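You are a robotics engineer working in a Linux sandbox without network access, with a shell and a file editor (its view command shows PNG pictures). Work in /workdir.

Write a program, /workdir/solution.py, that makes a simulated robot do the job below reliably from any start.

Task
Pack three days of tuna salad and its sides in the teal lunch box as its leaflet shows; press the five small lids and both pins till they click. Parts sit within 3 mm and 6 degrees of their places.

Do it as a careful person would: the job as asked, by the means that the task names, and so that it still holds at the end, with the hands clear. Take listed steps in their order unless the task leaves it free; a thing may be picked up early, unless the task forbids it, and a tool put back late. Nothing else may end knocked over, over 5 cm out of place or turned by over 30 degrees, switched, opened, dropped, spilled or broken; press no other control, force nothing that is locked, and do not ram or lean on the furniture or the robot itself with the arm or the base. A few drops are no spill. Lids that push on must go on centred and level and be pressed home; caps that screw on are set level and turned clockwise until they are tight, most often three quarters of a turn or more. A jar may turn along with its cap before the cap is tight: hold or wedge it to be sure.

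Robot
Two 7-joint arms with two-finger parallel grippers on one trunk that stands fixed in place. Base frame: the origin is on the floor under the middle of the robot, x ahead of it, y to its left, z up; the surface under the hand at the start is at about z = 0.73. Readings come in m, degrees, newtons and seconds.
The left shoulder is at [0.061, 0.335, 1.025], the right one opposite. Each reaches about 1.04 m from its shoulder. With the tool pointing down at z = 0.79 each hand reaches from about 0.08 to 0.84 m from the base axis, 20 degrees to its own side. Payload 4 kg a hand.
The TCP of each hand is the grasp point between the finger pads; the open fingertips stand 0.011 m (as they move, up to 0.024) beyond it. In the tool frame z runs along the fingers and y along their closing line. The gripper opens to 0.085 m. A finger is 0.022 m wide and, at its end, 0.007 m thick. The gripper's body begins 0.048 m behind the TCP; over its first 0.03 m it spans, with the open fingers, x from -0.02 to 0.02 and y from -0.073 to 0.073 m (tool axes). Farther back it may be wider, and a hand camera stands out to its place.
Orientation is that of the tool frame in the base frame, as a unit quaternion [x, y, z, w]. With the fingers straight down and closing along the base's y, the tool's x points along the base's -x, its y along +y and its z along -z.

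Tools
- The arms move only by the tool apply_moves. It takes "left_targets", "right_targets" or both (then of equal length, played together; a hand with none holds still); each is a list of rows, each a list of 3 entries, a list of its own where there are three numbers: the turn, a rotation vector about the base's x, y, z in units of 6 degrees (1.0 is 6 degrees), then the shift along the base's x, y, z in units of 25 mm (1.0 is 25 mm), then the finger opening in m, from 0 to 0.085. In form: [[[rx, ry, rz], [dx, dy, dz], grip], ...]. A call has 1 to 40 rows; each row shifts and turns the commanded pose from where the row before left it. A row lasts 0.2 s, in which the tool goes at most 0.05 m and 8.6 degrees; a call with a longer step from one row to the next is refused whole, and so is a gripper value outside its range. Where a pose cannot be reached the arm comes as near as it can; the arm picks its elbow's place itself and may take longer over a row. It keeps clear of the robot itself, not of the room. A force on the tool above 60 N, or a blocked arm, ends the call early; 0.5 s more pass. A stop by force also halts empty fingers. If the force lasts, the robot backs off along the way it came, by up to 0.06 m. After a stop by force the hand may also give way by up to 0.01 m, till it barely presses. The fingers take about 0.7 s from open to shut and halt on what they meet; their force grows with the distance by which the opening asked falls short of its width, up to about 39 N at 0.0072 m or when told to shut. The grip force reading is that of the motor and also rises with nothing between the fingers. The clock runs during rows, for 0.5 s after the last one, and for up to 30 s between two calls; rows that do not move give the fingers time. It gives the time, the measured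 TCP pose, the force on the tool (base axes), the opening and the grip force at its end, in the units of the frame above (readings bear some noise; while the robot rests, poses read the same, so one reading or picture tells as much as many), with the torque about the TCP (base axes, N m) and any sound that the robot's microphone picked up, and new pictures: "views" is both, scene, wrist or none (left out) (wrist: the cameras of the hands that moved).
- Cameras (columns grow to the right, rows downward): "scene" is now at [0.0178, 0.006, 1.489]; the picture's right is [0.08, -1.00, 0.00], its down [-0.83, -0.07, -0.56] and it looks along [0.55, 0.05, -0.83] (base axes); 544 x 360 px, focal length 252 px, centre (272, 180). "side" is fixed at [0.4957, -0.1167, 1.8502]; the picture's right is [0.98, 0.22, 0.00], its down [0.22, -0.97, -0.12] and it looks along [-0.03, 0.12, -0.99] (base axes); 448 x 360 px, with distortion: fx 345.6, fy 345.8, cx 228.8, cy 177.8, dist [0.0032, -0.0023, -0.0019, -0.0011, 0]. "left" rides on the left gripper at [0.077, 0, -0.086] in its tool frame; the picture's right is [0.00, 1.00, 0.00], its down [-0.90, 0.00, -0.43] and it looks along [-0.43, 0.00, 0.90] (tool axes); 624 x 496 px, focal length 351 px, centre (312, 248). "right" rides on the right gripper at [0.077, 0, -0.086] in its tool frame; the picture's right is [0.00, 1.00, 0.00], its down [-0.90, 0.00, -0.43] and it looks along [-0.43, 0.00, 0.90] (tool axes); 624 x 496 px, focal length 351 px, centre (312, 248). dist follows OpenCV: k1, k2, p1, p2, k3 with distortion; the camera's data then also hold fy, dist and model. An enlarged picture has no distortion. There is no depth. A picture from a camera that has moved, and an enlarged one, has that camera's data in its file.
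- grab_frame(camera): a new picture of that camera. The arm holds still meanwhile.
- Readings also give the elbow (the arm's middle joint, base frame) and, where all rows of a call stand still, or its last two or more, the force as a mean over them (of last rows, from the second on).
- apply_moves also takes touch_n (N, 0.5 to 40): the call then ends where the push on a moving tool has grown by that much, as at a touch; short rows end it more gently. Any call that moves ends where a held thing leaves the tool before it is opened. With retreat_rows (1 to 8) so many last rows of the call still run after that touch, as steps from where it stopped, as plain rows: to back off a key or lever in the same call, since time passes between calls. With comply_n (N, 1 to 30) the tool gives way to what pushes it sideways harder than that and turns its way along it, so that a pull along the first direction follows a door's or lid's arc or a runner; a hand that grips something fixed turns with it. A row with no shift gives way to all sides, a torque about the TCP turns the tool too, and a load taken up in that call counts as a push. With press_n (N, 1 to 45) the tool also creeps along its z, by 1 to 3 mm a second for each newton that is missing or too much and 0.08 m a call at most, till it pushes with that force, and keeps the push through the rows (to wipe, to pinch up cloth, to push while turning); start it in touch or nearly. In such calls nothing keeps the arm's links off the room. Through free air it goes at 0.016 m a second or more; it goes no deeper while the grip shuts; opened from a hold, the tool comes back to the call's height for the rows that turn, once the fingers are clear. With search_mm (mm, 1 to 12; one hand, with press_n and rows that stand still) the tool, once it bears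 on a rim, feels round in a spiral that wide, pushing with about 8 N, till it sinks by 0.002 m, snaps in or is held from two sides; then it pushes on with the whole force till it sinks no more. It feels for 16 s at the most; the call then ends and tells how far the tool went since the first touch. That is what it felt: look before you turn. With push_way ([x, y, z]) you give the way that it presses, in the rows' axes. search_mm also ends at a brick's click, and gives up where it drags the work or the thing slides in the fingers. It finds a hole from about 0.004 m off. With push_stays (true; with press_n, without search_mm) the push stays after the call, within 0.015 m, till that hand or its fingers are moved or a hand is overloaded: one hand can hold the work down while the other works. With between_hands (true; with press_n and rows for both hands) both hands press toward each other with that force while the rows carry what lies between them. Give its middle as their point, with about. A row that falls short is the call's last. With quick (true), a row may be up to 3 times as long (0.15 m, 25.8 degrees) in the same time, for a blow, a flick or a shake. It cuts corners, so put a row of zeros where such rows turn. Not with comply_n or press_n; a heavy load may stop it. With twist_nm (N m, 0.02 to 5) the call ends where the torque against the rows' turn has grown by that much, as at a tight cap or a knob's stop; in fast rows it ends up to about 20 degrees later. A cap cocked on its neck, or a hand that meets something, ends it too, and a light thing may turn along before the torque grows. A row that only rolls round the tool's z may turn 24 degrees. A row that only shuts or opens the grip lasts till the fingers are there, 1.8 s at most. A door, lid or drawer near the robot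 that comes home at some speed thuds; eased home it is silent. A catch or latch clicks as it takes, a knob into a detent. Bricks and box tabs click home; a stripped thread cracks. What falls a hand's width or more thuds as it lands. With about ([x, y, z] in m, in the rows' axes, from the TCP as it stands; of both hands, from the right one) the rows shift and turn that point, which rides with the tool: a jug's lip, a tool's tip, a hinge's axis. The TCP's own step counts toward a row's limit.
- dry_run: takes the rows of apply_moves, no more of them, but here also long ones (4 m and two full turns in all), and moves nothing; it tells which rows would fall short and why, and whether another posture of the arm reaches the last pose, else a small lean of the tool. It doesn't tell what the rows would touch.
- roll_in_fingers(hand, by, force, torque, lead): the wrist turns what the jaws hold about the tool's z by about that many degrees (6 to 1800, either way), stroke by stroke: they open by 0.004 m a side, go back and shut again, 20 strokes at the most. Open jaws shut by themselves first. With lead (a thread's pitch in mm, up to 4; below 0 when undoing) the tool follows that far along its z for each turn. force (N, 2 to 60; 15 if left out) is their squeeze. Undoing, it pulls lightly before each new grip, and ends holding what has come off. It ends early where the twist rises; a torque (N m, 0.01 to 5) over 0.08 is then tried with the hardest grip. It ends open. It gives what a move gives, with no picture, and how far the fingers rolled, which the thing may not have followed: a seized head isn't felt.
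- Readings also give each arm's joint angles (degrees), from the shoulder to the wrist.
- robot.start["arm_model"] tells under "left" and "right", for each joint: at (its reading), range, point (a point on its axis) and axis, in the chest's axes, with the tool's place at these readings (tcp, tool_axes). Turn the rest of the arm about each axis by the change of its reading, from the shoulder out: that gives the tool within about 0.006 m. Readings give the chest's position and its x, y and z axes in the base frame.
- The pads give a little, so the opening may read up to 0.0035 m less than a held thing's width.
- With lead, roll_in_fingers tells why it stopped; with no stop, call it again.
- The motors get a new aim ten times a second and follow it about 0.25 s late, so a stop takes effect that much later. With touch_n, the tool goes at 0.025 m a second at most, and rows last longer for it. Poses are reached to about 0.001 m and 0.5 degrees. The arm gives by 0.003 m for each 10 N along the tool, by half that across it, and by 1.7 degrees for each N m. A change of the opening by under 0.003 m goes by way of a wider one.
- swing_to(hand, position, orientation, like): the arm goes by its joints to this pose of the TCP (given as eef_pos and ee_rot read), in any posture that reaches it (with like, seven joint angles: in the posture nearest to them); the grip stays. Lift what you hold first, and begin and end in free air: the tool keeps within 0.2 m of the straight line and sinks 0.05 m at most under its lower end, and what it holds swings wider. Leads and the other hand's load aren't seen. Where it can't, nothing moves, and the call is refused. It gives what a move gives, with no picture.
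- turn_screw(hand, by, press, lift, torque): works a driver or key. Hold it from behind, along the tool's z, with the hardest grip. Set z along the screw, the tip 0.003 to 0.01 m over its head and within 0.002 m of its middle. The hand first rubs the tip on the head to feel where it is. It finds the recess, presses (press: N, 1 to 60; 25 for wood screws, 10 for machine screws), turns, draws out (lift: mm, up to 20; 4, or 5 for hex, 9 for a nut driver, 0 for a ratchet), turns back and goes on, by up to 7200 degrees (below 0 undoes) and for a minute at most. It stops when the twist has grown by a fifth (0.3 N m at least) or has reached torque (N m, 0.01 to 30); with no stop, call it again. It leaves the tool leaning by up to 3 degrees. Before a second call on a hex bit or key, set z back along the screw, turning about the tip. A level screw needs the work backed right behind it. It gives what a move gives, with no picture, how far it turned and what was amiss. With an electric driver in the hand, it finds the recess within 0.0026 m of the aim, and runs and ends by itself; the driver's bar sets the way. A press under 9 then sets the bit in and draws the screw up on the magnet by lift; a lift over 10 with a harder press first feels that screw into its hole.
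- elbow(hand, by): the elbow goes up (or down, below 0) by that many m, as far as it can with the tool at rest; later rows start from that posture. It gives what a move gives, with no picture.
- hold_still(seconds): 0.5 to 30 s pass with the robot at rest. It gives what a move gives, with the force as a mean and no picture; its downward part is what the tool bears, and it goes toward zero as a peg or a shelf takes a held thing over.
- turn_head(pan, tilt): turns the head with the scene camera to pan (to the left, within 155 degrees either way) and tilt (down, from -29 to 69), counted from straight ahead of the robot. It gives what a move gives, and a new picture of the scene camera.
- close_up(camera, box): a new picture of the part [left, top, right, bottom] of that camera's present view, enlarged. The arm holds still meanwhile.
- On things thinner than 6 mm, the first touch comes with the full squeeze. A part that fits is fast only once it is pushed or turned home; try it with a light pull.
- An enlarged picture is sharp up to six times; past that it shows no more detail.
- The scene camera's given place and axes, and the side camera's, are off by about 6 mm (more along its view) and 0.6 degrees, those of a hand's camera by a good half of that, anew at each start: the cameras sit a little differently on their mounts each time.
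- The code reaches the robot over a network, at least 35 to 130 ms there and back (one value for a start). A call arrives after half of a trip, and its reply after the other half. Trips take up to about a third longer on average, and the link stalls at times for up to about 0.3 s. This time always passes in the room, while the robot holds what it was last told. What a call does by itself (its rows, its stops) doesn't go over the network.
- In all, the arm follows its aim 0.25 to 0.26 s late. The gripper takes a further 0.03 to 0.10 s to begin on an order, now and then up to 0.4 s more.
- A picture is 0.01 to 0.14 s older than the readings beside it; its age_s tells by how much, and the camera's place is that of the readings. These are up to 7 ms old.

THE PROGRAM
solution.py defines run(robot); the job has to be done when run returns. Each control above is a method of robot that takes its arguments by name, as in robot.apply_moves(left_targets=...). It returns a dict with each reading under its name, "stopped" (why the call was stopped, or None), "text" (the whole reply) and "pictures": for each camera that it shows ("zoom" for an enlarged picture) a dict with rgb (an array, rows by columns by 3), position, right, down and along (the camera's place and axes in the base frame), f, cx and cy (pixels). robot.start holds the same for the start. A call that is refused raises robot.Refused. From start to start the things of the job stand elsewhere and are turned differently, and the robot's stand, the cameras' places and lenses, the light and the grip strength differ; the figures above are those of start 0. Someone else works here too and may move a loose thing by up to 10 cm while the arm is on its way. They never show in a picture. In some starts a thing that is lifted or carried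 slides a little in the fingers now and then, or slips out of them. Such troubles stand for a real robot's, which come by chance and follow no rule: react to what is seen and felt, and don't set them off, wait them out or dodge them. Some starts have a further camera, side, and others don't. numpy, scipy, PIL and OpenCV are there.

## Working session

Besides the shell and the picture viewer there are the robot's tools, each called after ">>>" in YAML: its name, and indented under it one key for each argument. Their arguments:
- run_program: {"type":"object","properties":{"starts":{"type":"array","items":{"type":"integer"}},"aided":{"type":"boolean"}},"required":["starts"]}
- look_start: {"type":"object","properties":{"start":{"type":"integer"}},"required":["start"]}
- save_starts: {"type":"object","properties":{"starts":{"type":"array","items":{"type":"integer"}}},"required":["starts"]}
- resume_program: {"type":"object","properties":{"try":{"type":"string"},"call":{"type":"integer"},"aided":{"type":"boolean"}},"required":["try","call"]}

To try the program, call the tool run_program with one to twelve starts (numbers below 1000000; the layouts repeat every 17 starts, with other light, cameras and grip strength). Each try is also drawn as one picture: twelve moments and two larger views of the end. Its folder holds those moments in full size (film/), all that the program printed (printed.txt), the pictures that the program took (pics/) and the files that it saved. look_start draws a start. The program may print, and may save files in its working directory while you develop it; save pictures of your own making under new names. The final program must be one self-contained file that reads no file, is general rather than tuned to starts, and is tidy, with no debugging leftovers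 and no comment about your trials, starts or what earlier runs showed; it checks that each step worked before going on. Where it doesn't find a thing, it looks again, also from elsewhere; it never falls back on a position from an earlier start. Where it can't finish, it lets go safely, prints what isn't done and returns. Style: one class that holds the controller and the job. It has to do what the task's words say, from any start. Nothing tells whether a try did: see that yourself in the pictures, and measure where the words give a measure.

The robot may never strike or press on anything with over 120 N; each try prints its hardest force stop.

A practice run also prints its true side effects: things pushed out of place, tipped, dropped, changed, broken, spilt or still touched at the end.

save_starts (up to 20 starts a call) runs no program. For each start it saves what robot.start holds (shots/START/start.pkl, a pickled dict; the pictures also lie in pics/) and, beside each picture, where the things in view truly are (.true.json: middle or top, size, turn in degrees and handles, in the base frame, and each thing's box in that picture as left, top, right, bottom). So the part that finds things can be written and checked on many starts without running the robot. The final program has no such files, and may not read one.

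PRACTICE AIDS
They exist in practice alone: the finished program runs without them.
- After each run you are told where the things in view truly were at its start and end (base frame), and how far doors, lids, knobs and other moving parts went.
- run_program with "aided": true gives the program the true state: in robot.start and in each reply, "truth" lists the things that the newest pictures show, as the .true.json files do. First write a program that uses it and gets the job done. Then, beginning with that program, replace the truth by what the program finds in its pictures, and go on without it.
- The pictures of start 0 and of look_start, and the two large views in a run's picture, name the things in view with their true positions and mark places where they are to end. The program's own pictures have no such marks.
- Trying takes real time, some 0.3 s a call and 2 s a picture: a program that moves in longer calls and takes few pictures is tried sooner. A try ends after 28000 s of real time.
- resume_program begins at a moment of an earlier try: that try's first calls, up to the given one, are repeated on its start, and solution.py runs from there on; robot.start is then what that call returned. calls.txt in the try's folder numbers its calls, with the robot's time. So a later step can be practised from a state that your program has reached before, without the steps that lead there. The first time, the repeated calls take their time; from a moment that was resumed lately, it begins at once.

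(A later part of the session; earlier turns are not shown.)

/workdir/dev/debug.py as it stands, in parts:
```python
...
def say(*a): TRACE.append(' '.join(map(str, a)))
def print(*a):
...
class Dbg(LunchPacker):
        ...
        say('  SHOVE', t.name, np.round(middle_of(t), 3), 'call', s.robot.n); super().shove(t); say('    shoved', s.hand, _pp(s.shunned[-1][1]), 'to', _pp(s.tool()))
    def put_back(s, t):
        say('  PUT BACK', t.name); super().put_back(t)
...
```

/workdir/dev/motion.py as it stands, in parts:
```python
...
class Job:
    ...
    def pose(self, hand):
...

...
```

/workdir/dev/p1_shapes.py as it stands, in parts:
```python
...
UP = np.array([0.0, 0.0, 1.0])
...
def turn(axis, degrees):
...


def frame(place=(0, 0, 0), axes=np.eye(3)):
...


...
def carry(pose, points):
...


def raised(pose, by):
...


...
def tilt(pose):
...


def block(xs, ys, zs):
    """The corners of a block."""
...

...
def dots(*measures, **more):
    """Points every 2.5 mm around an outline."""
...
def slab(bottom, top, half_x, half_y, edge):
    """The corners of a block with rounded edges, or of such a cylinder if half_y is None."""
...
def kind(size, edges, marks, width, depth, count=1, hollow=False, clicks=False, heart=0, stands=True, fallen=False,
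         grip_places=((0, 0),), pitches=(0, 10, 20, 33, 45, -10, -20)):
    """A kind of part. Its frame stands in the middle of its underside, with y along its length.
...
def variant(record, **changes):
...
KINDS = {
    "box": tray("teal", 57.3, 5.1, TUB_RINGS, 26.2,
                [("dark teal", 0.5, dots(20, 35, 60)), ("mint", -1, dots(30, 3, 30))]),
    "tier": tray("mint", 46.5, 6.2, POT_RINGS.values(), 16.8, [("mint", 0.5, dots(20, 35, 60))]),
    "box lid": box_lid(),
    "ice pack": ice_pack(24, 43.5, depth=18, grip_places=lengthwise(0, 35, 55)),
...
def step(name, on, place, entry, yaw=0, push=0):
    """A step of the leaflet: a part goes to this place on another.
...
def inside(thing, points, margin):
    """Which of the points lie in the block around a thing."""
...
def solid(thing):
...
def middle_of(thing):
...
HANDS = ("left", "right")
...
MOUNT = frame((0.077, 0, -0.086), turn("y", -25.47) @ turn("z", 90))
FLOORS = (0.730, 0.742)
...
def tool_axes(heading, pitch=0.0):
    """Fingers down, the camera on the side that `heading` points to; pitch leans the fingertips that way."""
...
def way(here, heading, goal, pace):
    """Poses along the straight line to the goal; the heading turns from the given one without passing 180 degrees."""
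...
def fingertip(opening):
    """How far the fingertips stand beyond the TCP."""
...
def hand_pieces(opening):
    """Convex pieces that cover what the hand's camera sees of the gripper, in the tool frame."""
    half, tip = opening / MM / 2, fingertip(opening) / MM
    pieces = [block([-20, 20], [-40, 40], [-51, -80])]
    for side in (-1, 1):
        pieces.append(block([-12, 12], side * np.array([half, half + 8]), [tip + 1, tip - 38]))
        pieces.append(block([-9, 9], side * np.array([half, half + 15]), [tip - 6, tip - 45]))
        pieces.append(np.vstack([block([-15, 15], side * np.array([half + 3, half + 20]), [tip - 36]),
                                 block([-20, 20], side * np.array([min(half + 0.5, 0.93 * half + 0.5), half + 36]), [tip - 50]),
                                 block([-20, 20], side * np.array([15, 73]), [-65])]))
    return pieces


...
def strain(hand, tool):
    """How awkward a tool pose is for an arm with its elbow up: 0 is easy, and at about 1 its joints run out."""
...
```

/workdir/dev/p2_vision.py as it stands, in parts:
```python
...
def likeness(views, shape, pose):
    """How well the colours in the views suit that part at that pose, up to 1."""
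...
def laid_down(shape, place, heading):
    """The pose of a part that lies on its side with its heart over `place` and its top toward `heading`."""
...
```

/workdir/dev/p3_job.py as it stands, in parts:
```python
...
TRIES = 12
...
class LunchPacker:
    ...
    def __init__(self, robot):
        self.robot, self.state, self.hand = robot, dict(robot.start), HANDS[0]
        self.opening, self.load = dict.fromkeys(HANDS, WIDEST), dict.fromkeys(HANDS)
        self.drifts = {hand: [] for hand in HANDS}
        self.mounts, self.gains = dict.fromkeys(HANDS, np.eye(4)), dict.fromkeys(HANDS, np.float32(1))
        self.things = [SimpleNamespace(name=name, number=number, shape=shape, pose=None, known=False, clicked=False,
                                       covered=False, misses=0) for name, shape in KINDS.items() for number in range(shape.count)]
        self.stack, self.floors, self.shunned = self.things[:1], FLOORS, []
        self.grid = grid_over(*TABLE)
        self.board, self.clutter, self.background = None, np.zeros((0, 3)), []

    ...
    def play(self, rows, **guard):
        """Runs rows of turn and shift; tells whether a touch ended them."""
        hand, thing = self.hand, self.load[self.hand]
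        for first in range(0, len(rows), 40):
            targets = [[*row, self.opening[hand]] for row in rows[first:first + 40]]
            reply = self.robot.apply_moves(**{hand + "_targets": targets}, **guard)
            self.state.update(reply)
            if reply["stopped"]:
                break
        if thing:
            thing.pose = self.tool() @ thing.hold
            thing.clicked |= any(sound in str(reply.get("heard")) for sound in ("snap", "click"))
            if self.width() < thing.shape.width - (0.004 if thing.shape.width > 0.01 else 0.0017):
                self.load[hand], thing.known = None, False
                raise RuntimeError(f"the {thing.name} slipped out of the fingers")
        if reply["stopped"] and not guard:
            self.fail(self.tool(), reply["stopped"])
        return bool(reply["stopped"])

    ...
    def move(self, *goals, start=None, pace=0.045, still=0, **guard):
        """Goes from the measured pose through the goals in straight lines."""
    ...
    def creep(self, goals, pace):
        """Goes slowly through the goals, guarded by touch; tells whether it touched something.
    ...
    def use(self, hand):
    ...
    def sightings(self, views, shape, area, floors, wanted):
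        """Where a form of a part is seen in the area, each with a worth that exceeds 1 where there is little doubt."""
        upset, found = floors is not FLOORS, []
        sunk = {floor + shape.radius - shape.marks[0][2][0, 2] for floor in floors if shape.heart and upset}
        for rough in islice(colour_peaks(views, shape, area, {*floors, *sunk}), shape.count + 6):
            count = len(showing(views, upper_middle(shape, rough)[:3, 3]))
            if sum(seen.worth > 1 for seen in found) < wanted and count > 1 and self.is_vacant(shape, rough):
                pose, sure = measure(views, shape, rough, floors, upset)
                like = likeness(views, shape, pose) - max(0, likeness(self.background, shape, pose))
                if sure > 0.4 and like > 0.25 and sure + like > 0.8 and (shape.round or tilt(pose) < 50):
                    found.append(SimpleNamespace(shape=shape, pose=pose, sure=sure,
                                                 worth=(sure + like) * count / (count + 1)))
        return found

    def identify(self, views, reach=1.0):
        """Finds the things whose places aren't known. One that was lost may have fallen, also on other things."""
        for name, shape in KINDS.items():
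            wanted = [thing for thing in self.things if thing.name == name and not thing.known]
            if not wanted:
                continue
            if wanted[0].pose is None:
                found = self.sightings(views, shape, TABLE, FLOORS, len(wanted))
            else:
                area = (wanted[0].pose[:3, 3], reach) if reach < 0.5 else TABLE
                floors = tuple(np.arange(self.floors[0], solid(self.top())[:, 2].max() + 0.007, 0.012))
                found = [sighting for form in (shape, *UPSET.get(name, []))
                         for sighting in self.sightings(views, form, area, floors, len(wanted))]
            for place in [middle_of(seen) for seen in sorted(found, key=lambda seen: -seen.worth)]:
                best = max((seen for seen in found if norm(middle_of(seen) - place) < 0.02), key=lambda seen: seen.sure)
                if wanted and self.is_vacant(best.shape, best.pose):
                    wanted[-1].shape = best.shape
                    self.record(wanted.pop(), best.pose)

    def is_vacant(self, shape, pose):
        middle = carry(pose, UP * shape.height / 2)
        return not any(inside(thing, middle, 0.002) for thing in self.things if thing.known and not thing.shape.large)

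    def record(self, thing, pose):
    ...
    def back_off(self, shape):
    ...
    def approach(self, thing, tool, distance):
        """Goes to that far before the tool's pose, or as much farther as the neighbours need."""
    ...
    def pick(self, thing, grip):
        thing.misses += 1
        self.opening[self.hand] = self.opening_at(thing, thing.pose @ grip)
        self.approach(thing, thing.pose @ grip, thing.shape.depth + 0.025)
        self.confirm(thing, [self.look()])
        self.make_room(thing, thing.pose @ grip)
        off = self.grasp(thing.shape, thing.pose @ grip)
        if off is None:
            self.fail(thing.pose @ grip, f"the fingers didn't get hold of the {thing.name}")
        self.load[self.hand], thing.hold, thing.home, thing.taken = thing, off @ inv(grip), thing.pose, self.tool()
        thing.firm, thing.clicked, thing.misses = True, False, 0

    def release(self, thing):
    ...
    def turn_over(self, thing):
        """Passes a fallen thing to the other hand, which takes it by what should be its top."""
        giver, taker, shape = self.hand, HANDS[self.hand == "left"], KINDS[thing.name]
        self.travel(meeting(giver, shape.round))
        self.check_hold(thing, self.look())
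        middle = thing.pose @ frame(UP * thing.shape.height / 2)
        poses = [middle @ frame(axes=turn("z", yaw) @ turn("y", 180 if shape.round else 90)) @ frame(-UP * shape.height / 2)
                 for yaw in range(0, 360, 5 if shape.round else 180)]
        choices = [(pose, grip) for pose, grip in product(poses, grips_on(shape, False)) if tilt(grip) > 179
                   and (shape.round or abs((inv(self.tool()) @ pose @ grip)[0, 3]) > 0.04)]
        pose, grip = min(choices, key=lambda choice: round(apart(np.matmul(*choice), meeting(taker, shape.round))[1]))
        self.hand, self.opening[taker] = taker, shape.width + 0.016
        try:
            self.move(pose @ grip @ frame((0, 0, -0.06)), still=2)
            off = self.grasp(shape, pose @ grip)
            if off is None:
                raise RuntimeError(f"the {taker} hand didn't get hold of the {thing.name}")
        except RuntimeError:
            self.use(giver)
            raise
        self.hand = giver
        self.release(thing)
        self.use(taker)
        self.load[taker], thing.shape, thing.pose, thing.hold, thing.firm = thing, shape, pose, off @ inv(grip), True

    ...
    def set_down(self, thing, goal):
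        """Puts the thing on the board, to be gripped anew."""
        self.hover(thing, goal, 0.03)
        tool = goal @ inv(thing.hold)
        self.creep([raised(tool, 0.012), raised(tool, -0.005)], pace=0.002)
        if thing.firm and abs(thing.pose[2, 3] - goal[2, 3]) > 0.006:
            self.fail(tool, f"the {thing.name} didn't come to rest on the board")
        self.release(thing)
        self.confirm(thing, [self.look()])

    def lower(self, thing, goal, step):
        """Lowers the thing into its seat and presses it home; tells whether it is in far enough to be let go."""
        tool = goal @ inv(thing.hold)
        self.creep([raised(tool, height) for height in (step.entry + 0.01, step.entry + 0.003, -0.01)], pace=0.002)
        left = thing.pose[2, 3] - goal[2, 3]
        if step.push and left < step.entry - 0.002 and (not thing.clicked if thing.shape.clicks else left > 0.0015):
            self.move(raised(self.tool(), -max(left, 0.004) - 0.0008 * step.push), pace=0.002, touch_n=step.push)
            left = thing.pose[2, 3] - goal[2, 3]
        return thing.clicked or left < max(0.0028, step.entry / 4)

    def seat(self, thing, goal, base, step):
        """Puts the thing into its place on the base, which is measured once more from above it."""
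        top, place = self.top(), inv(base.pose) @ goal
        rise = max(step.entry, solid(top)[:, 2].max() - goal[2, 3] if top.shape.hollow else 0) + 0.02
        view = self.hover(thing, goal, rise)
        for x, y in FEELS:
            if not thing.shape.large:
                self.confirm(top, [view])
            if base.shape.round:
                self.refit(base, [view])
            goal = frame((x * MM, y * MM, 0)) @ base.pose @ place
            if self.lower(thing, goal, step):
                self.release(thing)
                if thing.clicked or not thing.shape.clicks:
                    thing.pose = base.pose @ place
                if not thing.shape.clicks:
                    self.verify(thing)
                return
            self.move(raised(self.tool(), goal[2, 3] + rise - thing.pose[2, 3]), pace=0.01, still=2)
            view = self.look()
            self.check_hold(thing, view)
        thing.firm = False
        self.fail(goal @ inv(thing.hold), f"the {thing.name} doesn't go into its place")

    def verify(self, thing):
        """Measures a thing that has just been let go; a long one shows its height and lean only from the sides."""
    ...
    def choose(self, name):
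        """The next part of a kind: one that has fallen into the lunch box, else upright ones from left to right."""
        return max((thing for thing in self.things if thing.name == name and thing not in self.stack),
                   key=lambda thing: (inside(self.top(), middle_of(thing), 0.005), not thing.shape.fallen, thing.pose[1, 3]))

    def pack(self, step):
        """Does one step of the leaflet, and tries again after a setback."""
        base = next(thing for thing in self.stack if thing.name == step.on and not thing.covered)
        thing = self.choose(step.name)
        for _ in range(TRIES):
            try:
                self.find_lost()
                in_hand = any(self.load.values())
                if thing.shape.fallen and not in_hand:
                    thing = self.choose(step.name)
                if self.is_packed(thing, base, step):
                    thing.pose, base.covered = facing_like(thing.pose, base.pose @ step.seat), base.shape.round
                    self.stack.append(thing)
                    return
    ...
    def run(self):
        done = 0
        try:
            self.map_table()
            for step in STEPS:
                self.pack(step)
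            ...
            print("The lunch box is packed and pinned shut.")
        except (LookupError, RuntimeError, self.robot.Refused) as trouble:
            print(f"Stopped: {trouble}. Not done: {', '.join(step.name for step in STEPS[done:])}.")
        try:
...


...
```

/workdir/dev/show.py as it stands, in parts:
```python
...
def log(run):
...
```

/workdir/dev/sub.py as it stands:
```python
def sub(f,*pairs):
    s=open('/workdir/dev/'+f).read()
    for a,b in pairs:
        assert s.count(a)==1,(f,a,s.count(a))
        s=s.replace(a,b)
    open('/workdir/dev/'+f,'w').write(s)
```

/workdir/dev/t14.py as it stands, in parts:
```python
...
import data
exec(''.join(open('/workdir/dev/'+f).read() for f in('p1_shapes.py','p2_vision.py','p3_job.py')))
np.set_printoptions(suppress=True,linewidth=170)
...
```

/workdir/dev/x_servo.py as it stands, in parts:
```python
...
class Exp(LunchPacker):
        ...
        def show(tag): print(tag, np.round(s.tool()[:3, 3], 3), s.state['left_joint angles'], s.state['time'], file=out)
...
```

View /tmp/a.png

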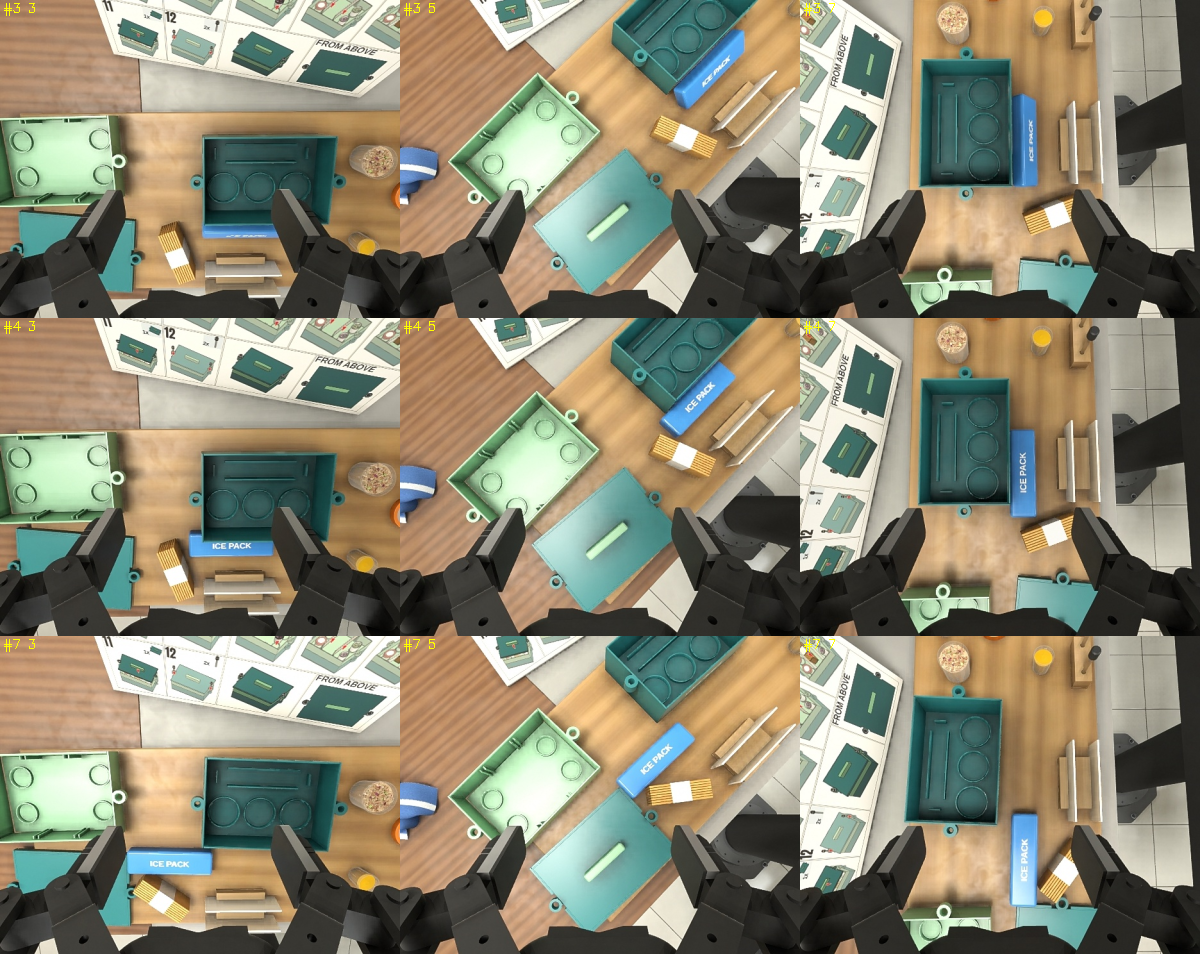

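```bash
cd /workdir; export OMP_NUM_THREADS=1; python3 - <<'E'
import sys; sys.path.insert(0,'dev')
import show,numpy as np
L=show.log('026_start36'); last=None
for i,e in enumerate(L):
    if e['tag']=='map': continue
    T={t[0]:t[1] for t in e['things']}
    b=T['box'][:3,3].round(3)
    if last is None or np.abs(b-last).max()>.005: print(i,e['tag'],e['name'],b,'crackers',T['crackers'][:3,3].round(3)); last=b
E
dev/st 026_start36 tier 1 30; dev/st 026_start36 divider 1 20 | head -20
```

```text
0 survey box [0.602 0.095 0.742] crackers [0.461 0.24  0.742]
11 survey box [0.62  0.094 0.742] crackers [0.461 0.24  0.742]
57 survey box [0.632 0.144 0.742] crackers [0.632 0.144 0.799]
STEP tier t=436 call 190
#10 refit box sure .35w like .63 d [-2.3,0.2,0.3] tilt 0.1 
!! the box isn't where it was.
sightings upright ['1.27/.83 [.62,.095,.742] t0']
#11 identify 5s box [.62,.094,.742] t0 
#12 refit box sure .91 like .89 d [0.0,-0.0,0.2] tilt 0.1 
plan tier left [.564,.433,.788] h-89 l0 F
#13 refit tier sure .87 like .85 d [-0.1,0.3,0.1] tilt 0.2 
width .0029 30.9
#14 hold tier sure .84 d [0.5,0.3,1.5] rot [-1.0,-0.1,0.0] 
call 225 row 7 (left hand): TOUCH F [0.7,0.3,0.3]
call 226 row 5 (left hand): TOUCH F [-0.7,-0.2,0.0]
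lower True [-0.0,0.5,2.4] F [-0.7,-0.2,0.0] clicked False
#15 refit tier sure .92 like .99 d [-0.0,0.7,-0.1] tilt 0.0 
done tier in box frame [-0.1,0.7,51.9]
STEP divider t=513 call 232
plan divider left [.43,.125,.796] h-90 l0 F
#16 refit divider sure .93 like .98 d [-0.0,0.2,-0.0] tilt 0.3 
width .0028 30.5
call 238 heard thud |  | F [0.2,0.0,0.6]
INJECTED drop of divider row 5 at [.516,.127,.906] h-50 l0
SHORT travel 104.7mm 48.0deg left [.621,.128,.909] h-3 l0 at [.516,.127,.907] h-51 l0
sightings upright ['1.51/.89 [.459,.121,.742] t0']
#17 identify 31s divider [.459,.121,.742] t0 
plan divider left [.454,.145,.792] h-78 l0 F
#18 refit divider sure .93 like .79 d [-0.1,0.1,-0.1] tilt 1.0 
width .0029 30.7
#19 hold divider sure .86 d [0.3,-0.1,0.4] rot [0.1,0.0,-0.0] 
#20 refit tier sure .91 like .98 d [-0.1,-0.3,0.2] tilt 0.1 
call 265 row 26 (left hand): TOUCH F [-0.1,-0.4,0.9]
lower True [0.3,1.0,-0.1] F [-0.1,-0.4,0.9] clicked False
#21 refit divider sure .87 like .65 d [0.4,0.3,0.2] tilt 0.2 
done divider in box frame [0.3,34.1,58.1]
```

```bash
cd /workdir; for r in 52 53 54; do dev/st 025_start$r pin 1 20 | grep -e "^call" -e lower; done; echo; dev/st 025_start52 "orange lid" 1 20 | grep -e "^call" -e lower;  dev/st 025_start52 "red lid" 1 20 | grep -e "^call" -e lower; grep -h "lower True" runs/02[35]_*/trace.txt | grep -c "clicked True"; grep -h -B8 "clicked False" runs/026_start3[56]/trace.txt | grep -e heard | head; sed -n 428,436p runs/026_start36/calls.txt | cut -c1-250
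```

```text
call 318 row 31 (left hand): TOUCH F [0.0,-0.2,-3.5]
call 319 heard snap | row 13 (left hand): TOUCH F [0.9,-0.1,0.2]
lower True [2.7,-0.3,-0.6] F [0.9,-0.1,0.2] clicked True
call 304 row 31 (left hand): TOUCH F [0.0,-0.7,-1.9]
call 305 heard snap | row 13 (left hand): TOUCH F [-1.4,0.4,0.0]
lower True [1.1,0.2,1.4] F [-1.4,0.4,0.0] clicked True
call 333 row 31 (left hand): TOUCH F [-0.4,0.3,-2.7]
call 334 heard snap | row 13 (left hand): TOUCH F [-0.1,-0.1,0.1]
lower True [3.7,0.0,-0.3] F [-0.1,-0.1,0.1] clicked True

call 105 row 5 (left hand): TOUCH F [0.2,-0.1,-0.3]
call 106 heard snap | row 8 (left hand): TOUCH F [-2.4,-1.1,0.9]
lower True [1.2,-0.7,-0.1] F [-2.4,-1.1,0.9] clicked True
call 197 heard snap | row 7 (left hand): TOUCH F [-0.8,0.4,1.1]
lower True [0.6,0.5,-0.1] F [-0.8,0.4,1.1] clicked True
137
      call 198 heard None | stopped in row 10 (left hand): the force on the tool changed by as much as was asked; the commanded pose now lies on the row's line, as far along as t | F [-0.1, 0.0, -0.1]
      call 215 heard None | stopped in row 6 (left hand): the force on the tool changed by as much as was asked; the commanded pose now lies on the row's line, as far along as th | F [0.1, 0.3, -0.9]
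      call 216 heard None | stopped in row 4 (left hand): the force on the tool changed by as much as was asked; the commanded pose now lies on the row's line, as far along as th | F [-1.0, 0.4, -0.3]
      call 382 heard None | stopped in row 26 (left hand): the force on the tool changed by as much as was asked; the commanded pose now lies on the row's line, as far along as t | F [-0.4, 0.7, 1.0]
      call 422 heard None | stopped in row 7 (left hand): the force on the tool changed by as much as was asked; the commanded pose now lies on the row's line, as far along as th | F [-0.4, 0.1, 0.7]
      call 439 heard None | stopped in row 9 (left hand): the force on the tool changed by as much as was asked; the commanded pose now lies on the row's line, as far along as th | F [-0.7, 0.2, 0.1]
      call 549 heard None | stopped in row 4 (right hand): the force on the tool changed by as much as was asked; the commanded pose now lies on the row's line, as far along as t | F [0.9, 0.5, -0.5]
      call 554 heard None | stopped in row 31 (right hand): the force on the tool changed by as much as was asked; the commanded pose now lies on the row's line, as far along as  | F [0.6, 1.1, -3.7]
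      call 555 heard None | stopped in row 13 (right hand): the force on the tool changed by as much as was asked; the commanded pose now lies on the row's line, as far along as  | F [0.2, 1.0, -0.3]
      call 225 heard None | stopped in row 7 (left hand): the force on the tool changed by as much as was asked; the commanded pose now lies on the row's line, as far along as th | F [0.7, 0.3, 0.3]
428 923.6 s apply_moves
429 925.0 s apply_moves
430 932.0 s apply_moves
431 935.5 s apply_moves
432 936.7 s apply_moves
433 937.9 s apply_moves
434 944.9 s apply_moves
435 947.9 s apply_moves
436 948.0 s grab_frame
```

```bash
cd /workdir; dev/st 026_start35 divider 1 50 | grep -v -e "sightings"; echo; dev/st 026_start49 divider 2 45 | grep -v -e "sightings" | head -40;  dev/st 026_start49 divider 1 45 | grep -v -e "sightings" | head -40
```

```text
STEP divider t=515 call 222
plan divider left [.34,.225,.796] h90 l0 F
#26 refit divider sure .89 like .79 d [0.1,-0.3,0.1] tilt 0.1 
width .0027 40.0
call 228 heard thud |  | F [-0.3,-0.2,-0.2]
INJECTED drop of divider row 1 at [.361,.224,.908] h83 l0
SHORT travel 212.9mm 81.3deg left [.573,.229,.912] h1 l0 at [.36,.224,.908] h83 l0
#27 identify 101s divider [.379,.244,.784] t28 
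plan divider left [.402,.245,.828] h90 l28 F
#28 refit divider sure .53 like .73 d [0.1,0.4,-0.3] tilt 27.0 
width 0.0 35.9
!! the fingers didn't get hold of the divider.
plan divider left [.401,.251,.827] h95 l33 F
#29 refit divider sure .41 like .81 d [-0.7,-0.3,-0.0] tilt 27.1 
!! the divider isn't where it was.
#30 identify 120s divider [.387,.243,.762] t0 
plan divider left [.387,.243,.812] h90 l0 F
#31 refit divider sure .53w like .82 d [-6.7,-0.2,-0.3] tilt 0.3 
#32 refit divider sure .55 like .86 d [0.0,-0.4,-0.0] tilt 0.5 
width .0001 33.6
!! the fingers didn't get hold of the divider.
plan divider left [.381,.242,.811] h90 l0 F
#33 refit divider sure .74 like .93 d [-1.0,-0.3,-0.0] tilt 0.7 
width 0.0 35.9
!! the fingers didn't get hold of the divider.
plan divider left [.379,.242,.811] h90 l0 F
#34 refit divider sure .78 like .93 d [0.0,-0.9,0.0] tilt 0.5 
width 0.0 36.1
!! the fingers didn't get hold of the divider.
plan divider left [.379,.241,.811] h90 l0 F
#35 refit divider sure .74 like .93 d [0.3,-0.1,-0.1] tilt 0.9 
width 0.0 36.4
!! the fingers didn't get hold of the divider.
plan divider left [.38,.241,.811] h90 l0 F
#36 refit divider sure .75 like .93 d [0.1,0.6,-0.0] tilt 0.2 
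width 0.0 36.3
!! the fingers didn't get hold of the divider.
plan divider right [.38,.213,.811] h90 l10 F
#37 refit divider sure .73 like .70 d [-0.3,0.1,-0.0] tilt 0.3 
width 0.0 34.6
!! the fingers didn't get hold of the divider.
plan divider left [.379,.242,.811] h90 l0 F
#38 refit divider sure .75 like .94 d [0.6,-0.0,-0.1] tilt 0.3 
width 0.0 36.4
!! the fingers didn't get hold of the divider.
plan divider left [.38,.241,.811] h90 l0 F
#39 refit divider sure .79 like .93 d [-0.1,-0.3,-0.0] tilt 0.4 
width 0.0 36.4

STEP divider t=507 call 229
plan divider right [.339,.145,.754] h91 l0 F
#45 refit divider sure .87 like .72 d [-0.1,-0.2,0.2] tilt 1.0 
call 233 row 5 (right hand): TOUCH F [0.4,-0.7,0.6]
!! the fingers didn't get hold of the divider.
plan divider right [.338,.207,.754] h90 l0 F
#46 refit divider sure .82 like .64 d [0.3,1.0,0.5] tilt 0.6 
call 237 row 6 (right hand): TOUCH F [-0.4,-0.3,-0.4]
!! the fingers didn't get hold of the divider.
plan divider right [.339,.146,.755] h90 l0 F
#47 refit divider sure .88 like .68 d [-0.3,-0.6,-0.1] tilt 1.2 
call 242 row 2 (right hand): TOUCH F [0.3,0.5,-0.4]
!! the fingers didn't get hold of the divider.
plan divider right [.338,.207,.754] h90 l0 F
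SHOVE divider [.338 .165 .732] call 243
call 246 row 5 (right hand): TOUCH F [-0.1,-1.2,0.3]
shoved right [.338,.252,.755] h0 l0 to [.335,.225,.786] h0 l0
#48 identify 72s divider FALLEN [.338,.152,.73] t0 
plan divider right [.338,.206,.754] h91 l0 F
#49 refit divider sure .88 like .75 d [-0.1,0.6,0.6] tilt 0.6 
call 270 row 6 (right hand): TOUCH F [-0.3,-0.1,-0.3]
!! the fingers didn't get hold of the divider.
plan divider right [.338,.133,.754] h90 l0 F
#50 refit divider sure .87 like .78 d [-0.0,-0.6,0.1] tilt 1.1 
call 275 row 2 (right hand): TOUCH F [1.0,0.3,-0.3]
width 0.0 21.6
!! the fingers didn't get hold of the divider.
plan divider right [.338,.206,.754] h90 l0 F
#51 refit divider sure .91 like .78 d [-0.0,0.6,0.3] tilt 0.2 
call 282 row 2 (right hand): TOUCH F [-1.1,0.9,1.0]
width 0.0 19.1
!! the fingers didn't get hold of the divider.
plan divider right [.338,.133,.755] h91 l0 F
SHOVE divider [.338 .153 .732] call 285
call 288 row 5 (right hand): TOUCH F [0.2,-0.6,0.4]
shoved right [.339,.066,.756] h91 l0 to [.338,.091,.785] h90 l0
#52 identify 74s divider FALLEN [.342,.169,.73] t0 
plan divider right [.343,.211,.754] h90 l0 F
#53 refit divider sure .83 like .62 d [-0.5,0.7,0.4] tilt 0.6 
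call 312 row 5 (right hand): TOUCH F [-0.7,-1.1,1.0]
STEP divider t=408 call 190
plan divider left [.392,.171,.796] h90 l10 F
#39 refit divider sure .83 like .71 d [0.0,0.0,-0.1] tilt 0.3 
width .0028 23.8
INJECTED drop of divider row 2 at [.43,.17,.906] h75 l10
SHORT travel 198.2mm 75.0deg left [.628,.171,.912] h-0 l10 at [.43,.17,.906] h75 l10
#40 identify 38s divider FALLEN [.338,.165,.73] t0 
plan divider left [.432,.171,.795] h90 l10 F
#41 refit divider sure .89 like .70 d [-1.5,0.3,-0.1] tilt 0.3 
width .0027 24.2
#42 hold divider sure .83 d [-0.1,-0.2,-0.6] rot [-0.3,-0.3,-0.1] 
#43 refit tier sure .88 like .96 d [-0.2,-0.1,0.1] tilt 0.1 
call 223 row 26 (left hand): TOUCH F [1.1,-0.3,1.1]
lower True [-0.9,0.7,0.9] F [1.1,-0.3,1.1] clicked False
#44 refit divider sure .82 like .64 d [0.5,0.4,0.2] tilt 0.2 
done divider in box frame [0.2,34.2,58.2]
```

```bash
cd /workdir; dev/st 026_start44 divider 1 50 | grep -v -e "sightings"; echo; dev/st 026_start44 divider 2 45 | grep -v -e "sightings" | head -45
```

```text
STEP divider t=302 call 127
plan divider left [.33,.281,.794] h90 l20 F
#16 refit divider sure .90 like .85 d [0.3,-0.3,-0.0] tilt 0.3 
width .0024 15.9
INJECTED drop of divider row 3 at [.376,.278,.905] h68 l20
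SHORT travel 131.1mm 67.4deg left [.507,.279,.909] h0 l20 at [.376,.278,.905] h68 l20
#17 identify 55s divider FALLEN [.354,.276,.751] t28 
plan divider left [.278,.192,.791] h90 l7 F
#18 refit divider sure .62 like -.53 d [1.2,-2.3,-0.0] tilt 7.5 
!! the divider isn't where it was.
#19 identify 58s divider MISSING
#20 identify 76s divider [.342,.236,.82] t18 
plan divider left [.356,.241,.867] h-86 l18 F
#21 refit divider sure .50w like -.15 d [6.9,4.0,0.4] tilt 19.3 
!! the divider isn't where it was.
#22 identify 84s divider MISSING
#23 identify 194s divider MISSING
#24 identify 201s divider [.856,.158,.795] t0 
!! SKIPPED divider TIME

STEP divider t=725 call 288
plan divider left [.365,.256,.772] h-90 l28 F BLOCKED
#25 refit divider sure .84 like .99 d [-0.1,0.5,0.7] tilt 28.5 
call 293 row 15 (left hand): TOUCH F [-0.3,-0.3,0.1]
SPREAD [-4.1,0.5,8.7]
call 296 row 2 (left hand): TOUCH F [-3.0,-0.6,3.3]
!! the fingers didn't get hold of the divider.
plan divider left [.366,.256,.773] h90 l29 F BLOCKED
#26 refit divider sure .84 like .99 d [0.4,-0.7,0.3] tilt 29.3 
call 301 row 12 (left hand): TOUCH F [0.2,1.1,-0.2]
SPREAD [-7.1,1.4,9.4]
call 304 row 2 (left hand): TOUCH F [-0.8,1.2,1.7]
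!! the fingers didn't get hold of the divider.
plan divider left [.367,.317,.774] h90 l29 F BLOCKED
SHOVE divider [.355 .275 .753] call 305
call 309 row 4 (right hand): TOUCH F [-0.4,-0.3,1.3]
shoved right [.354,.189,.766] h89 l0 to [.354,.214,.796] h89 l0
#27 identify 39s divider FALLEN [.36,.292,.75] t22 
plan divider left [.369,.334,.772] h-90 l22 F BLOCKED
#28 refit divider sure .84 like .99 d [-0.0,0.2,0.6] tilt 22.4 
call 333 row 15 (left hand): TOUCH F [0.5,0.3,0.2]
SPREAD [0.0,-0.4,0.3]
call 336 row 2 (left hand): TOUCH F [-0.2,-0.5,0.6]
!! the fingers didn't get hold of the divider.
plan divider left [.369,.347,.771] h90 l22 F BLOCKED
#29 refit divider sure .84 like .99 d [0.5,0.2,0.4] tilt 23.4 
call 341 row 19 (left hand): TOUCH F [-0.6,0.6,0.5]
SPREAD [-0.9,0.8,2.4]
call 344 row 3 (left hand): TOUCH F [-0.5,-0.5,2.6]
!! the fingers didn't get hold of the divider.
plan divider left [.37,.238,.772] h-90 l23 F BLOCKED
SHOVE divider [.361 .293 .752] call 345
call 348 row 4 (left hand): TOUCH F [-0.2,0.1,0.7]
shoved left [.361,.379,.767] h-0 l0 to [.361,.351,.797] h-0 l0
#30 identify 15s divider FALLEN [.368,.275,.741] t0 
plan divider right [.368,.255,.765] h90 l0 F BLOCKED
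#31 refit divider sure .83 like .75 d [-0.2,-0.2,1.0] tilt 0.8 
call 372 row 9 (right hand): TOUCH F [-0.3,0.2,1.2]
SPREAD [-0.5,0.9,0.1]
width .0389 20.9
TURN OVER divider call 377
INJECTED drop of divider row 3 at [.388,.198,.903] h70 l10
```

```bash
cd /workdir; export OMP_NUM_THREADS=1; python3 dev/show.py s300 026_start35 28 34 34f 37 026_start49 45 45f 026_start44 25 25f
```

```text
(no output)
```

View /tmp/a.png

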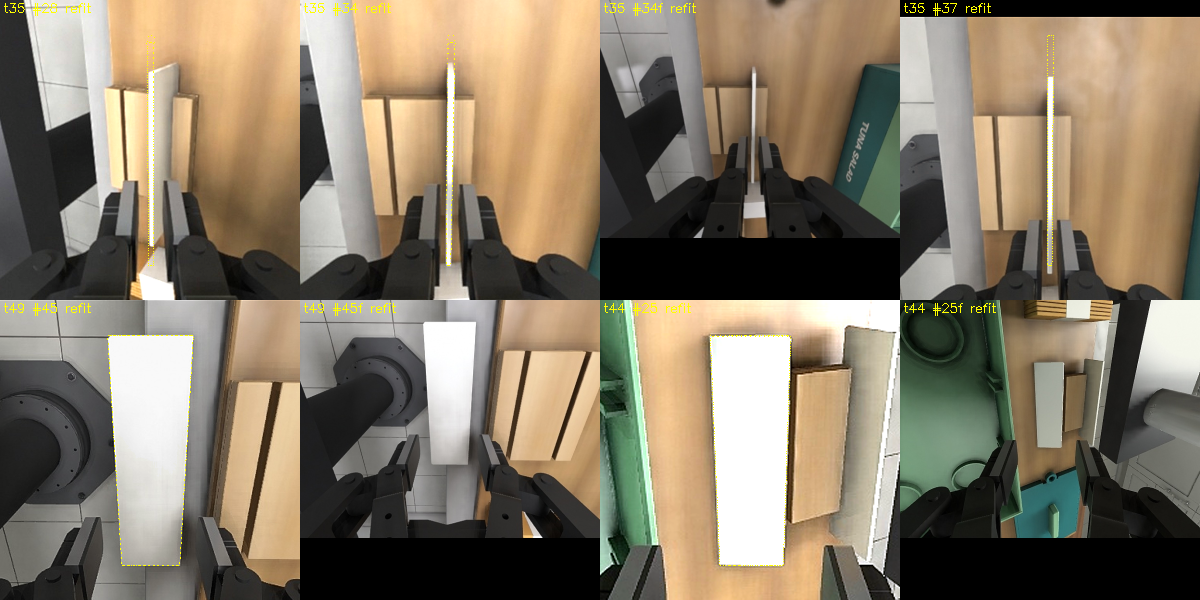

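```bash
cd /workdir/dev; cp p1_shapes.py ../bak/p1_026.py; cp p2_vision.py ../bak/p2_026.py; cp p3_job.py ../bak/p3_026.py
python3 - <<'E'
from sub import sub
sub('p3_job.py',
('''        self.things = [SimpleNamespace(name=name, number=number, shape=shape, pose=None, known=False, clicked=False,
                                       covered=False, misses=0) for name, shape in KINDS.items() for number in range(shape.count)]
        self.stack, self.floors, self.shunned = self.things[:1], FLOORS, []
''','''        self.things = [SimpleNamespace(name=name, number=number, shape=shape, pose=None, known=False, covered=False,
                                       misses=0) for name, shape in KINDS.items() for number in range(shape.count)]
        self.stack, self.floors, self.shunned, self.clicked = self.things[:1], FLOORS, [], False
'''),
('''            self.state.update(reply)
            if reply["stopped"]:
                break
        if thing:
            thing.pose = self.tool() @ thing.hold
            thing.clicked |= any(sound in str(reply.get("heard")) for sound in ("snap", "click"))
''','''            self.state.update(reply)
            if reply["stopped"]:
                break
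        self.clicked |= bool(guard) and any(sound in str(reply.get("heard")) for sound in ("snap", "click"))
        if thing:
            thing.pose = self.tool() @ thing.hold
'''),
('''count > 1 and self.is_vacant(shape, rough):''','''count > 1 and self.is_vacant(views, shape, rough):'''),
('''if wanted and self.is_vacant(best.shape, best.pose):''','''if wanted and self.is_vacant(views, best.shape, best.pose):'''),
('''    def is_vacant(self, shape, pose):
        middle = carry(pose, UP * shape.height / 2)
        return not any(inside(thing, middle, 0.002) for thing in self.things if thing.known and not thing.shape.large)
''','''    def is_vacant(self, views, shape, pose):
        """Whether no other small part is packed at this pose or still shows there."""
        middle = carry(pose, UP * shape.height / 2)
        return not any(thing in self.stack or likeness(views, thing.shape, thing.pose) > 0.1 for thing in self.things
                       if thing.known and not thing.shape.large and inside(thing, middle, 0.002))
'''),
('''        thing.firm, thing.clicked, thing.misses = True, False, 0
''','''        thing.firm, thing.misses, self.clicked = True, 0, False
'''),
('''        if thing.firm and abs(thing.pose[2, 3] - goal[2, 3]) > 0.006:
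''','''        if thing.firm and abs((thing.pose - goal)[2, 3]) > (0.006 if tilt(goal) < 45 else 0.02):
'''),
('''(not thing.clicked if thing.shape.clicks else left > 0.0015)''','''(not self.clicked if thing.shape.clicks else left > 0.0015)'''),
('''        return thing.clicked or left < max(0.0028, step.entry / 4)
''','''        return self.clicked or left < max(0.0028, step.entry / 4)

    def press(self, thing, goal, step):
        """Presses a part that is nearly home with the shut fingers, till it clicks."""
        top = carry(goal, UP * (thing.shape.height + fingertip(0)))
        tools = [frame(top, tool_axes(heading)) for heading in (0, 45, -45, 90, -90)]
        hand, tool = min(product(HANDS, tools), key=lambda choice: strain(*choice) + 0.5 * (choice[0] != self.hand))
        self.use(hand)
        self.opening[hand] = 0.0
        self.approach(thing, tool, 0.03)
        self.creep([raised(tool, 0.018), raised(tool, -0.005)], pace=0.002)
        self.move(raised(tool, -0.0008 * step.push), pace=0.002, touch_n=step.push)
        self.back_off(thing.shape)
'''),
('''                if thing.clicked or not thing.shape.clicks:
                    thing.pose = base.pose @ place
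                if not thing.shape.clicks:
                    self.verify(thing)
                return
''','''                thing.pose = base.pose @ place
                if not thing.shape.clicks:
                    self.verify(thing)
                elif not self.clicked:
                    self.press(thing, step)
                return
'''.replace('self.press(thing, step)','self.press(thing, thing.pose, step)')),
('''            return thing.clicked
''','''            return self.clicked
'''),
('''        thing = self.choose(step.name)
        for _ in range(TRIES):
''','''        thing, self.clicked = self.choose(step.name), False
        for _ in range(TRIES):
'''),
('''        except (LookupError, RuntimeError, self.robot.Refused) as trouble:
            print(f"Stopped''','''        except Exception as trouble:
            print(f"Stopped'''),
)
sub('p3_job.py',('def press(self, thing, goal, step):','def press(self, thing, step):'),('top = carry(goal, UP * (thing.shape.height + fingertip(0)))','top = carry(thing.pose, UP * (thing.shape.height + fingertip(0)))'),('self.press(thing, thing.pose, step)','self.press(thing, step)'))
E
grep -n "clicked\|is_vacant" *.py | grep -v "^p3_job" ; awk 'length>120{print FILENAME": "FNR": "length}' p1_shapes.py p2_vision.py p3_job.py
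```

```text
debug.py:95:        say('    lower', ok, _mm((t.pose - goal)[:3, 3]), 'F', s.state[s.hand + '_force'], 'clicked', t.clicked)
t31.py:19:            if j.is_vacant(form,rough):
t8.py:43:    def lower(s,t,goal,entry): s.move(goal@inv(t.hold),touch_n=4); t.clicked=t.shape.clicks; return True
p1_shapes.py: 200: 121
p1_shapes.py: 246: 123
p1_shapes.py: 397: 128
p2_vision.py: 259: 121
p3_job.py: 149: 121
p3_job.py: 316: 122
p3_job.py: 351: 129
p3_job.py: 387: 124
p3_job.py: 508: 124
p3_job.py: 616: 125
```

```bash
cd /workdir; grep -h "heard" runs/02*_start*/trace.txt | grep -v "heard None" | sed -e 's/.*heard //' -e 's/stopped in row.*changed by as much.*/TOUCH/' -e 's/| F .*//' -e 's/stopped in row.*held thing left.*/LEFT/' | cut -c1-80 | sort | uniq -c; for f in p1_shapes.py:200 p1_shapes.py:246 p1_shapes.py:397 p2_vision.py:259 p3_job.py:149 p3_job.py:316 p3_job.py:351 p3_job.py:387 p3_job.py:508 p3_job.py:616; do sed -n "${f#*:}p" dev/${f%:*}; done; grep -n "number" dev/p3_job.py
```

```text
      1 pop |  
     12 snap |  
    189 snap | TOUCH
      1 snap | stopped in row 8 (left hand): the force on the tool passed its limit at 8
     42 thud |  
      6 thud | LEFT
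      2 thud, thud |  
      1 thud, thud | LEFT
    return kind((width / 2, 75, height), [(slab(0, height, width / 2, 74.7, 4.2), (-0.5, 0, 0.5))], marks, width, **grip)
PALE_TUB = variant(KINDS["tub"], marks=[("beige", 1, np.vstack([dots(24, 5), dots(24, 14)])), ("beige", -1, dots(24, 38))])
                                 block([-20, 20], side * np.array([min(half + 0.5, 0.93 * half + 0.5), half + 36]), [tip - 50]),
        awry += [laid_down(shape, np.r_[shown[:2], floor], heading) for heading in range(0, 360, 30) for floor in likely]
        view.tool = frame(view.place + drift[:3], (Rotation.from_rotvec(drift[3:]) * view.axes).as_matrix()) @ inv(MOUNT)
        return np.vstack([np.zeros((0, 3)), *(solid(thing) for thing in self.things if thing.known and thing is not but)])
        free, footprint = np.uint8((self.board > 0) == (body[:, 2].min() > np.mean(self.floors))), np.zeros(patch.size, np.uint8)
            return min(((rest + np.min(node.prices + other.prices), other) for rest, other in ends), key=lambda way: way[0])
        poses = [middle @ frame(axes=turn("z", yaw) @ turn("y", 180 if shape.round else 90)) @ frame(-UP * shape.height / 2)
                   key=lambda thing: (inside(self.top(), middle_of(thing), 0.005), not thing.shape.fallen, thing.pose[1, 3]))
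20:        self.things = [SimpleNamespace(name=name, number=number, shape=shape, pose=None, known=False, covered=False,
21:                                       misses=0) for name, shape in KINDS.items() for number in range(shape.count)]
```

```bash
cd /workdir; grep -h -B1 -A1 "heard snap |  |" runs/02*_start*/trace.txt | cut -c1-90 | head -16; cd dev; python3 - <<'E'
from sub import sub
sub('p1_shapes.py',
('''    return kind((width / 2, 75, height), [(slab(0, height, width / 2, 74.7, 4.2), (-0.5, 0, 0.5))], marks, width, **grip)
''','''    edges = [(slab(0, height, width / 2, 74.7, 4.2), (-0.5, 0, 0.5))]
    return kind((width / 2, 75, height), edges, marks, width, **grip)
'''),
('''PALE_TUB = variant(KINDS["tub"], marks=[("beige", 1, np.vstack([dots(24, 5), dots(24, 14)])), ("beige", -1, dots(24, 38))])
''','''PALE_TUB = variant(KINDS["tub"], marks=[("beige", 1, np.vstack([dots(24, 5), dots(24, 14)])),
                                        ("beige", -1, dots(24, 38))])
'''),
('''        pieces.append(np.vstack([block([-15, 15], side * np.array([half + 3, half + 20]), [tip - 36]),
                                 block([-20, 20], side * np.array([min(half + 0.5, 0.93 * half + 0.5), half + 36]), [tip - 50]),
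''','''        pieces.append(np.vstack([block([-15, 15], side * np.array([half + 3, half + 20]), [tip - 36]),
                                 block([-20, 20], side * np.array([0.93 * half + 0.5, half + 36]), [tip - 50]),
'''))
sub('p2_vision.py',
('''        awry += [laid_down(shape, np.r_[shown[:2], floor], heading) for heading in range(0, 360, 30) for floor in likely]
''','''        awry += [laid_down(shape, np.r_[shown[:2], floor], heading)
                 for heading in range(0, 360, 30) for floor in likely]
'''))
sub('p3_job.py',
('''        view.tool = frame(view.place + drift[:3], (Rotation.from_rotvec(drift[3:]) * view.axes).as_matrix()) @ inv(MOUNT)
''','''        axes = Rotation.from_rotvec(drift[3:]) * view.axes
        view.tool = frame(view.place + drift[:3], axes.as_matrix()) @ inv(MOUNT)
'''),
('''        return np.vstack([np.zeros((0, 3)), *(solid(thing) for thing in self.things if thing.known and thing is not but)])
''','''        others = [solid(thing) for thing in self.things if thing.known and thing is not but]
        return np.vstack([np.zeros((0, 3)), *others])
'''),
('''        free, footprint = np.uint8((self.board > 0) == (body[:, 2].min() > np.mean(self.floors))), np.zeros(patch.size, np.uint8)
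''','''        on_board = body[:, 2].min() > np.mean(self.floors)
        free, footprint = np.uint8((self.board > 0) == on_board), np.zeros(patch.size, np.uint8)
'''),
('''            return min(((rest + np.min(node.prices + other.prices), other) for rest, other in ends), key=lambda way: way[0])
''','''            onward = [(rest + np.min(node.prices + other.prices), other) for rest, other in ends]
            return min(onward, key=lambda choice: choice[0])
'''),
('''        middle = thing.pose @ frame(UP * thing.shape.height / 2)
        poses = [middle @ frame(axes=turn("z", yaw) @ turn("y", 180 if shape.round else 90)) @ frame(-UP * shape.height / 2)
''','''        middle, flip = thing.pose @ frame(UP * thing.shape.height / 2), turn("y", 180 if shape.round else 90)
        poses = [middle @ frame(axes=turn("z", yaw) @ flip) @ frame(-UP * shape.height / 2)
'''),
('''        return max((thing for thing in self.things if thing.name == name and thing not in self.stack),
                   key=lambda thing: (inside(self.top(), middle_of(thing), 0.005), not thing.shape.fallen, thing.pose[1, 3]))
''','''        loose = [thing for thing in self.things if thing.name == name and thing not in self.stack]
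        return max(loose, key=lambda thing: (inside(self.top(), middle_of(thing), 0.005), not thing.shape.fallen,
                                             thing.pose[1, 3]))
'''))
sub('debug.py',("'clicked', t.clicked","'clicked', s.clicked"),
('''    def put_back(s, t):''','''    def press(s, t, step):
        say('  PRESS', t.name); super().press(t, step); say('    pressed', s.hand, s.clicked)
    def put_back(s, t):'''))
sub('t31.py',('j.is_vacant(form,rough)','j.is_vacant(V,form,rough)'))
sub('t8.py',('t.clicked=t.shape.clicks','s.clicked=t.shape.clicks'))
E
awk 'length>120{print FILENAME": "FNR": "length}' p1_shapes.py p2_vision.py p3_job.py; ./mk.sh; cat t14.py | head -50
```

```text
      call 361 heard None | stopped in row 31 (right hand): the force on the tool changed 
      call 362 heard snap |  | F [-4.1, -0.9, 18.0]
    lower True [1.0, 1.3, -0.2] F [-4.1, -0.9, 18.0] clicked True
--
      call 538 heard None | stopped in row 31 (left hand): the force on the tool changed b
      call 539 heard snap |  | F [-3.9, 2.0, 21.1]
    lower True [1.0, -0.6, -0.9] F [-3.9, 2.0, 21.1] clicked True
--
      call 449 heard None | stopped in row 33 (right hand): the force on the tool changed 
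      call 450 heard snap |  | F [-4.1, -3.7, 17.1]
    lower True [1.8, 1.8, 1.3] F [-4.1, -3.7, 17.1] clicked True
--
      call 809 heard None | stopped in row 31 (right hand): the force on the tool changed 
      call 810 heard snap |  | F [-2.1, -3.6, 19.5]
    lower True [3.6, 2.2, 3.5] F [-2.1, -3.6, 19.5] clicked True
--
import sys,time,pickle,glob,json,os; sys.path.insert(0,'/workdir/dev')
import data
exec(''.join(open('/workdir/dev/'+f).read() for f in('p1_shapes.py','p2_vision.py','p3_job.py')))
np.set_printoptions(suppress=True,linewidth=170)
NAMES={'box':'teal lunch box','tier':'green upper tier','box lid':'lunch box lid','ice pack':'ice pack','crackers':'cracker stack','divider':'tier divider','orange lid':'salad tub lid','tub':'tuna salad tub','onion':'diced onion pot','celery':'diced celery pot','mustard':'mustard pot','mayonnaise':'mayonnaise pot'}
def truth(n):
    return [q for f in glob.glob('/workdir/shots/%d/pics/*.true.json'%(n%17)) for q in (lambda j:j if isinstance(j,list) else j.get('things',[]))(json.load(open(f)))]
def survey_views(run):
    if run.startswith('014'):
        f='/tmp/sv_%s.pkl'%run
        if not os.path.exists(f):
            import cal as oldcal
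            V=oldcal.views_of(int(run.split('start')[1]))[0][:12]; j=job(); j.drifts={h:[np.zeros(6)] for h in HANDS}
            for v in V: v.opening=v.width; v.place=v.given[:3,3]; v.axes=Rotation.from_matrix(v.given[:3,:3])
            j.mounts,j.gains=calibrate([j.develop(v) for v in V]); V=[j.develop(v) for v in V]
            pickle.dump([dict(hand=v.hand,jpg=cv2.imencode('.jpg',v.rgb[:,:,::-1],[1,97])[1],clear=cv2.imencode('.png',v.clear)[1],pose=v.pose,tool=v.tool,f=v.f,centre=v.centre,gain=j.gains[v.hand],opening=v.opening) for v in V],open(f,'wb'))
        D=pickle.load(open(f,'rb'))
    else:
        f='/tmp/sv_%s.pkl'%run
        if not os.path.exists(f): pickle.dump(pickle.load(open(f'/workdir/runs/{run}/log.pkl','rb'))[0]['views'],open(f,'wb'))
        D=pickle.load(open(f,'rb'))
    V=[]
    for d in D:
        v=SimpleNamespace(**d); v.rgb=cv2.imdecode(d['jpg'],1)[:,:,::-1].copy(); v.image=balanced(v.rgb,np.float32(d['gain'])); v.clear=cv2.imdecode(d['clear'],0); v.colours=colour_bits(v.image); V.append(v)
    return V
def job():
    return LunchPacker(SimpleNamespace(start={}))
RUNS=['014_start%d'%n for n in(1,2,4,5,6,8,9,10,13,15)]+[r.split('/')[-2] for r in sorted(glob.glob('/workdir/runs/0[1-9]*_start*/log.pkl'))]
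def one(run):
    V=survey_views(run); j=job(); t=time.process_time(); j.identify(V); t=time.process_time()-t; T=truth(int(run.split('start')[1])); s=''; errs=[]
    for th in j.things:
        if not th.known: s+=' MISSING '+th.name; continue
        c=carry(th.pose,UP*th.shape.height/2); d=[norm(c-q['centre']) for q in T if q['name']==NAMES.get(th.name)]
        W=[v for v in V if np.all(abs(project(v,c)-v.centre)<1.1*v.f)]; su=best_fit(W,th.shape,[th.pose],(1,1,1,2,2,1),(0.31,0.25,0.25))[1]; li=likeness(W,th.shape,th.pose)
        if su<0.58 or li<0.42: s+=' [weak %s sure %.2f like %.2f t%.0f]'%(th.name,su,li,tilt(th.pose))
        if th.name in('pin','red lid'):
            if th.name=='pin' and (tilt(th.pose)>3 or abs(th.pose[2,3]-0.745)>0.002): s+=' %s(%.3f,%.3f,%.3f,t%.0f)'%(th.name[0],*th.pose[:3,3],tilt(th.pose))
        elif d and min(d)>0.002 and not(th.name=='orange lid' and min(d)>0.05): s+=' OFF %s %.1f %s'%(th.name,min(d)*1000,np.round(c,3))
        elif d: errs.append(min(d))
    return '%s %.0fs med %.2f%s'%(run,t,np.median(errs)*1000,s)
if __name__=='__main__':
    cv2.setNumThreads(1)
    sel=[r for r in RUNS if not sys.argv[1:] or any(a in r+'$' for a in sys.argv[1:])]
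    if os.environ.get('PROF'):
        import cProfile,pstats; survey_views(sel[0]); cProfile.run('print(one(sel[0]))','/tmp/prof'); pstats.Stats('/tmp/prof').sort_stats('tottime').print_stats(12)
    else:
        from multiprocessing import Pool
        for s in Pool(2).imap(one,sel): print(s,flush=True)
```

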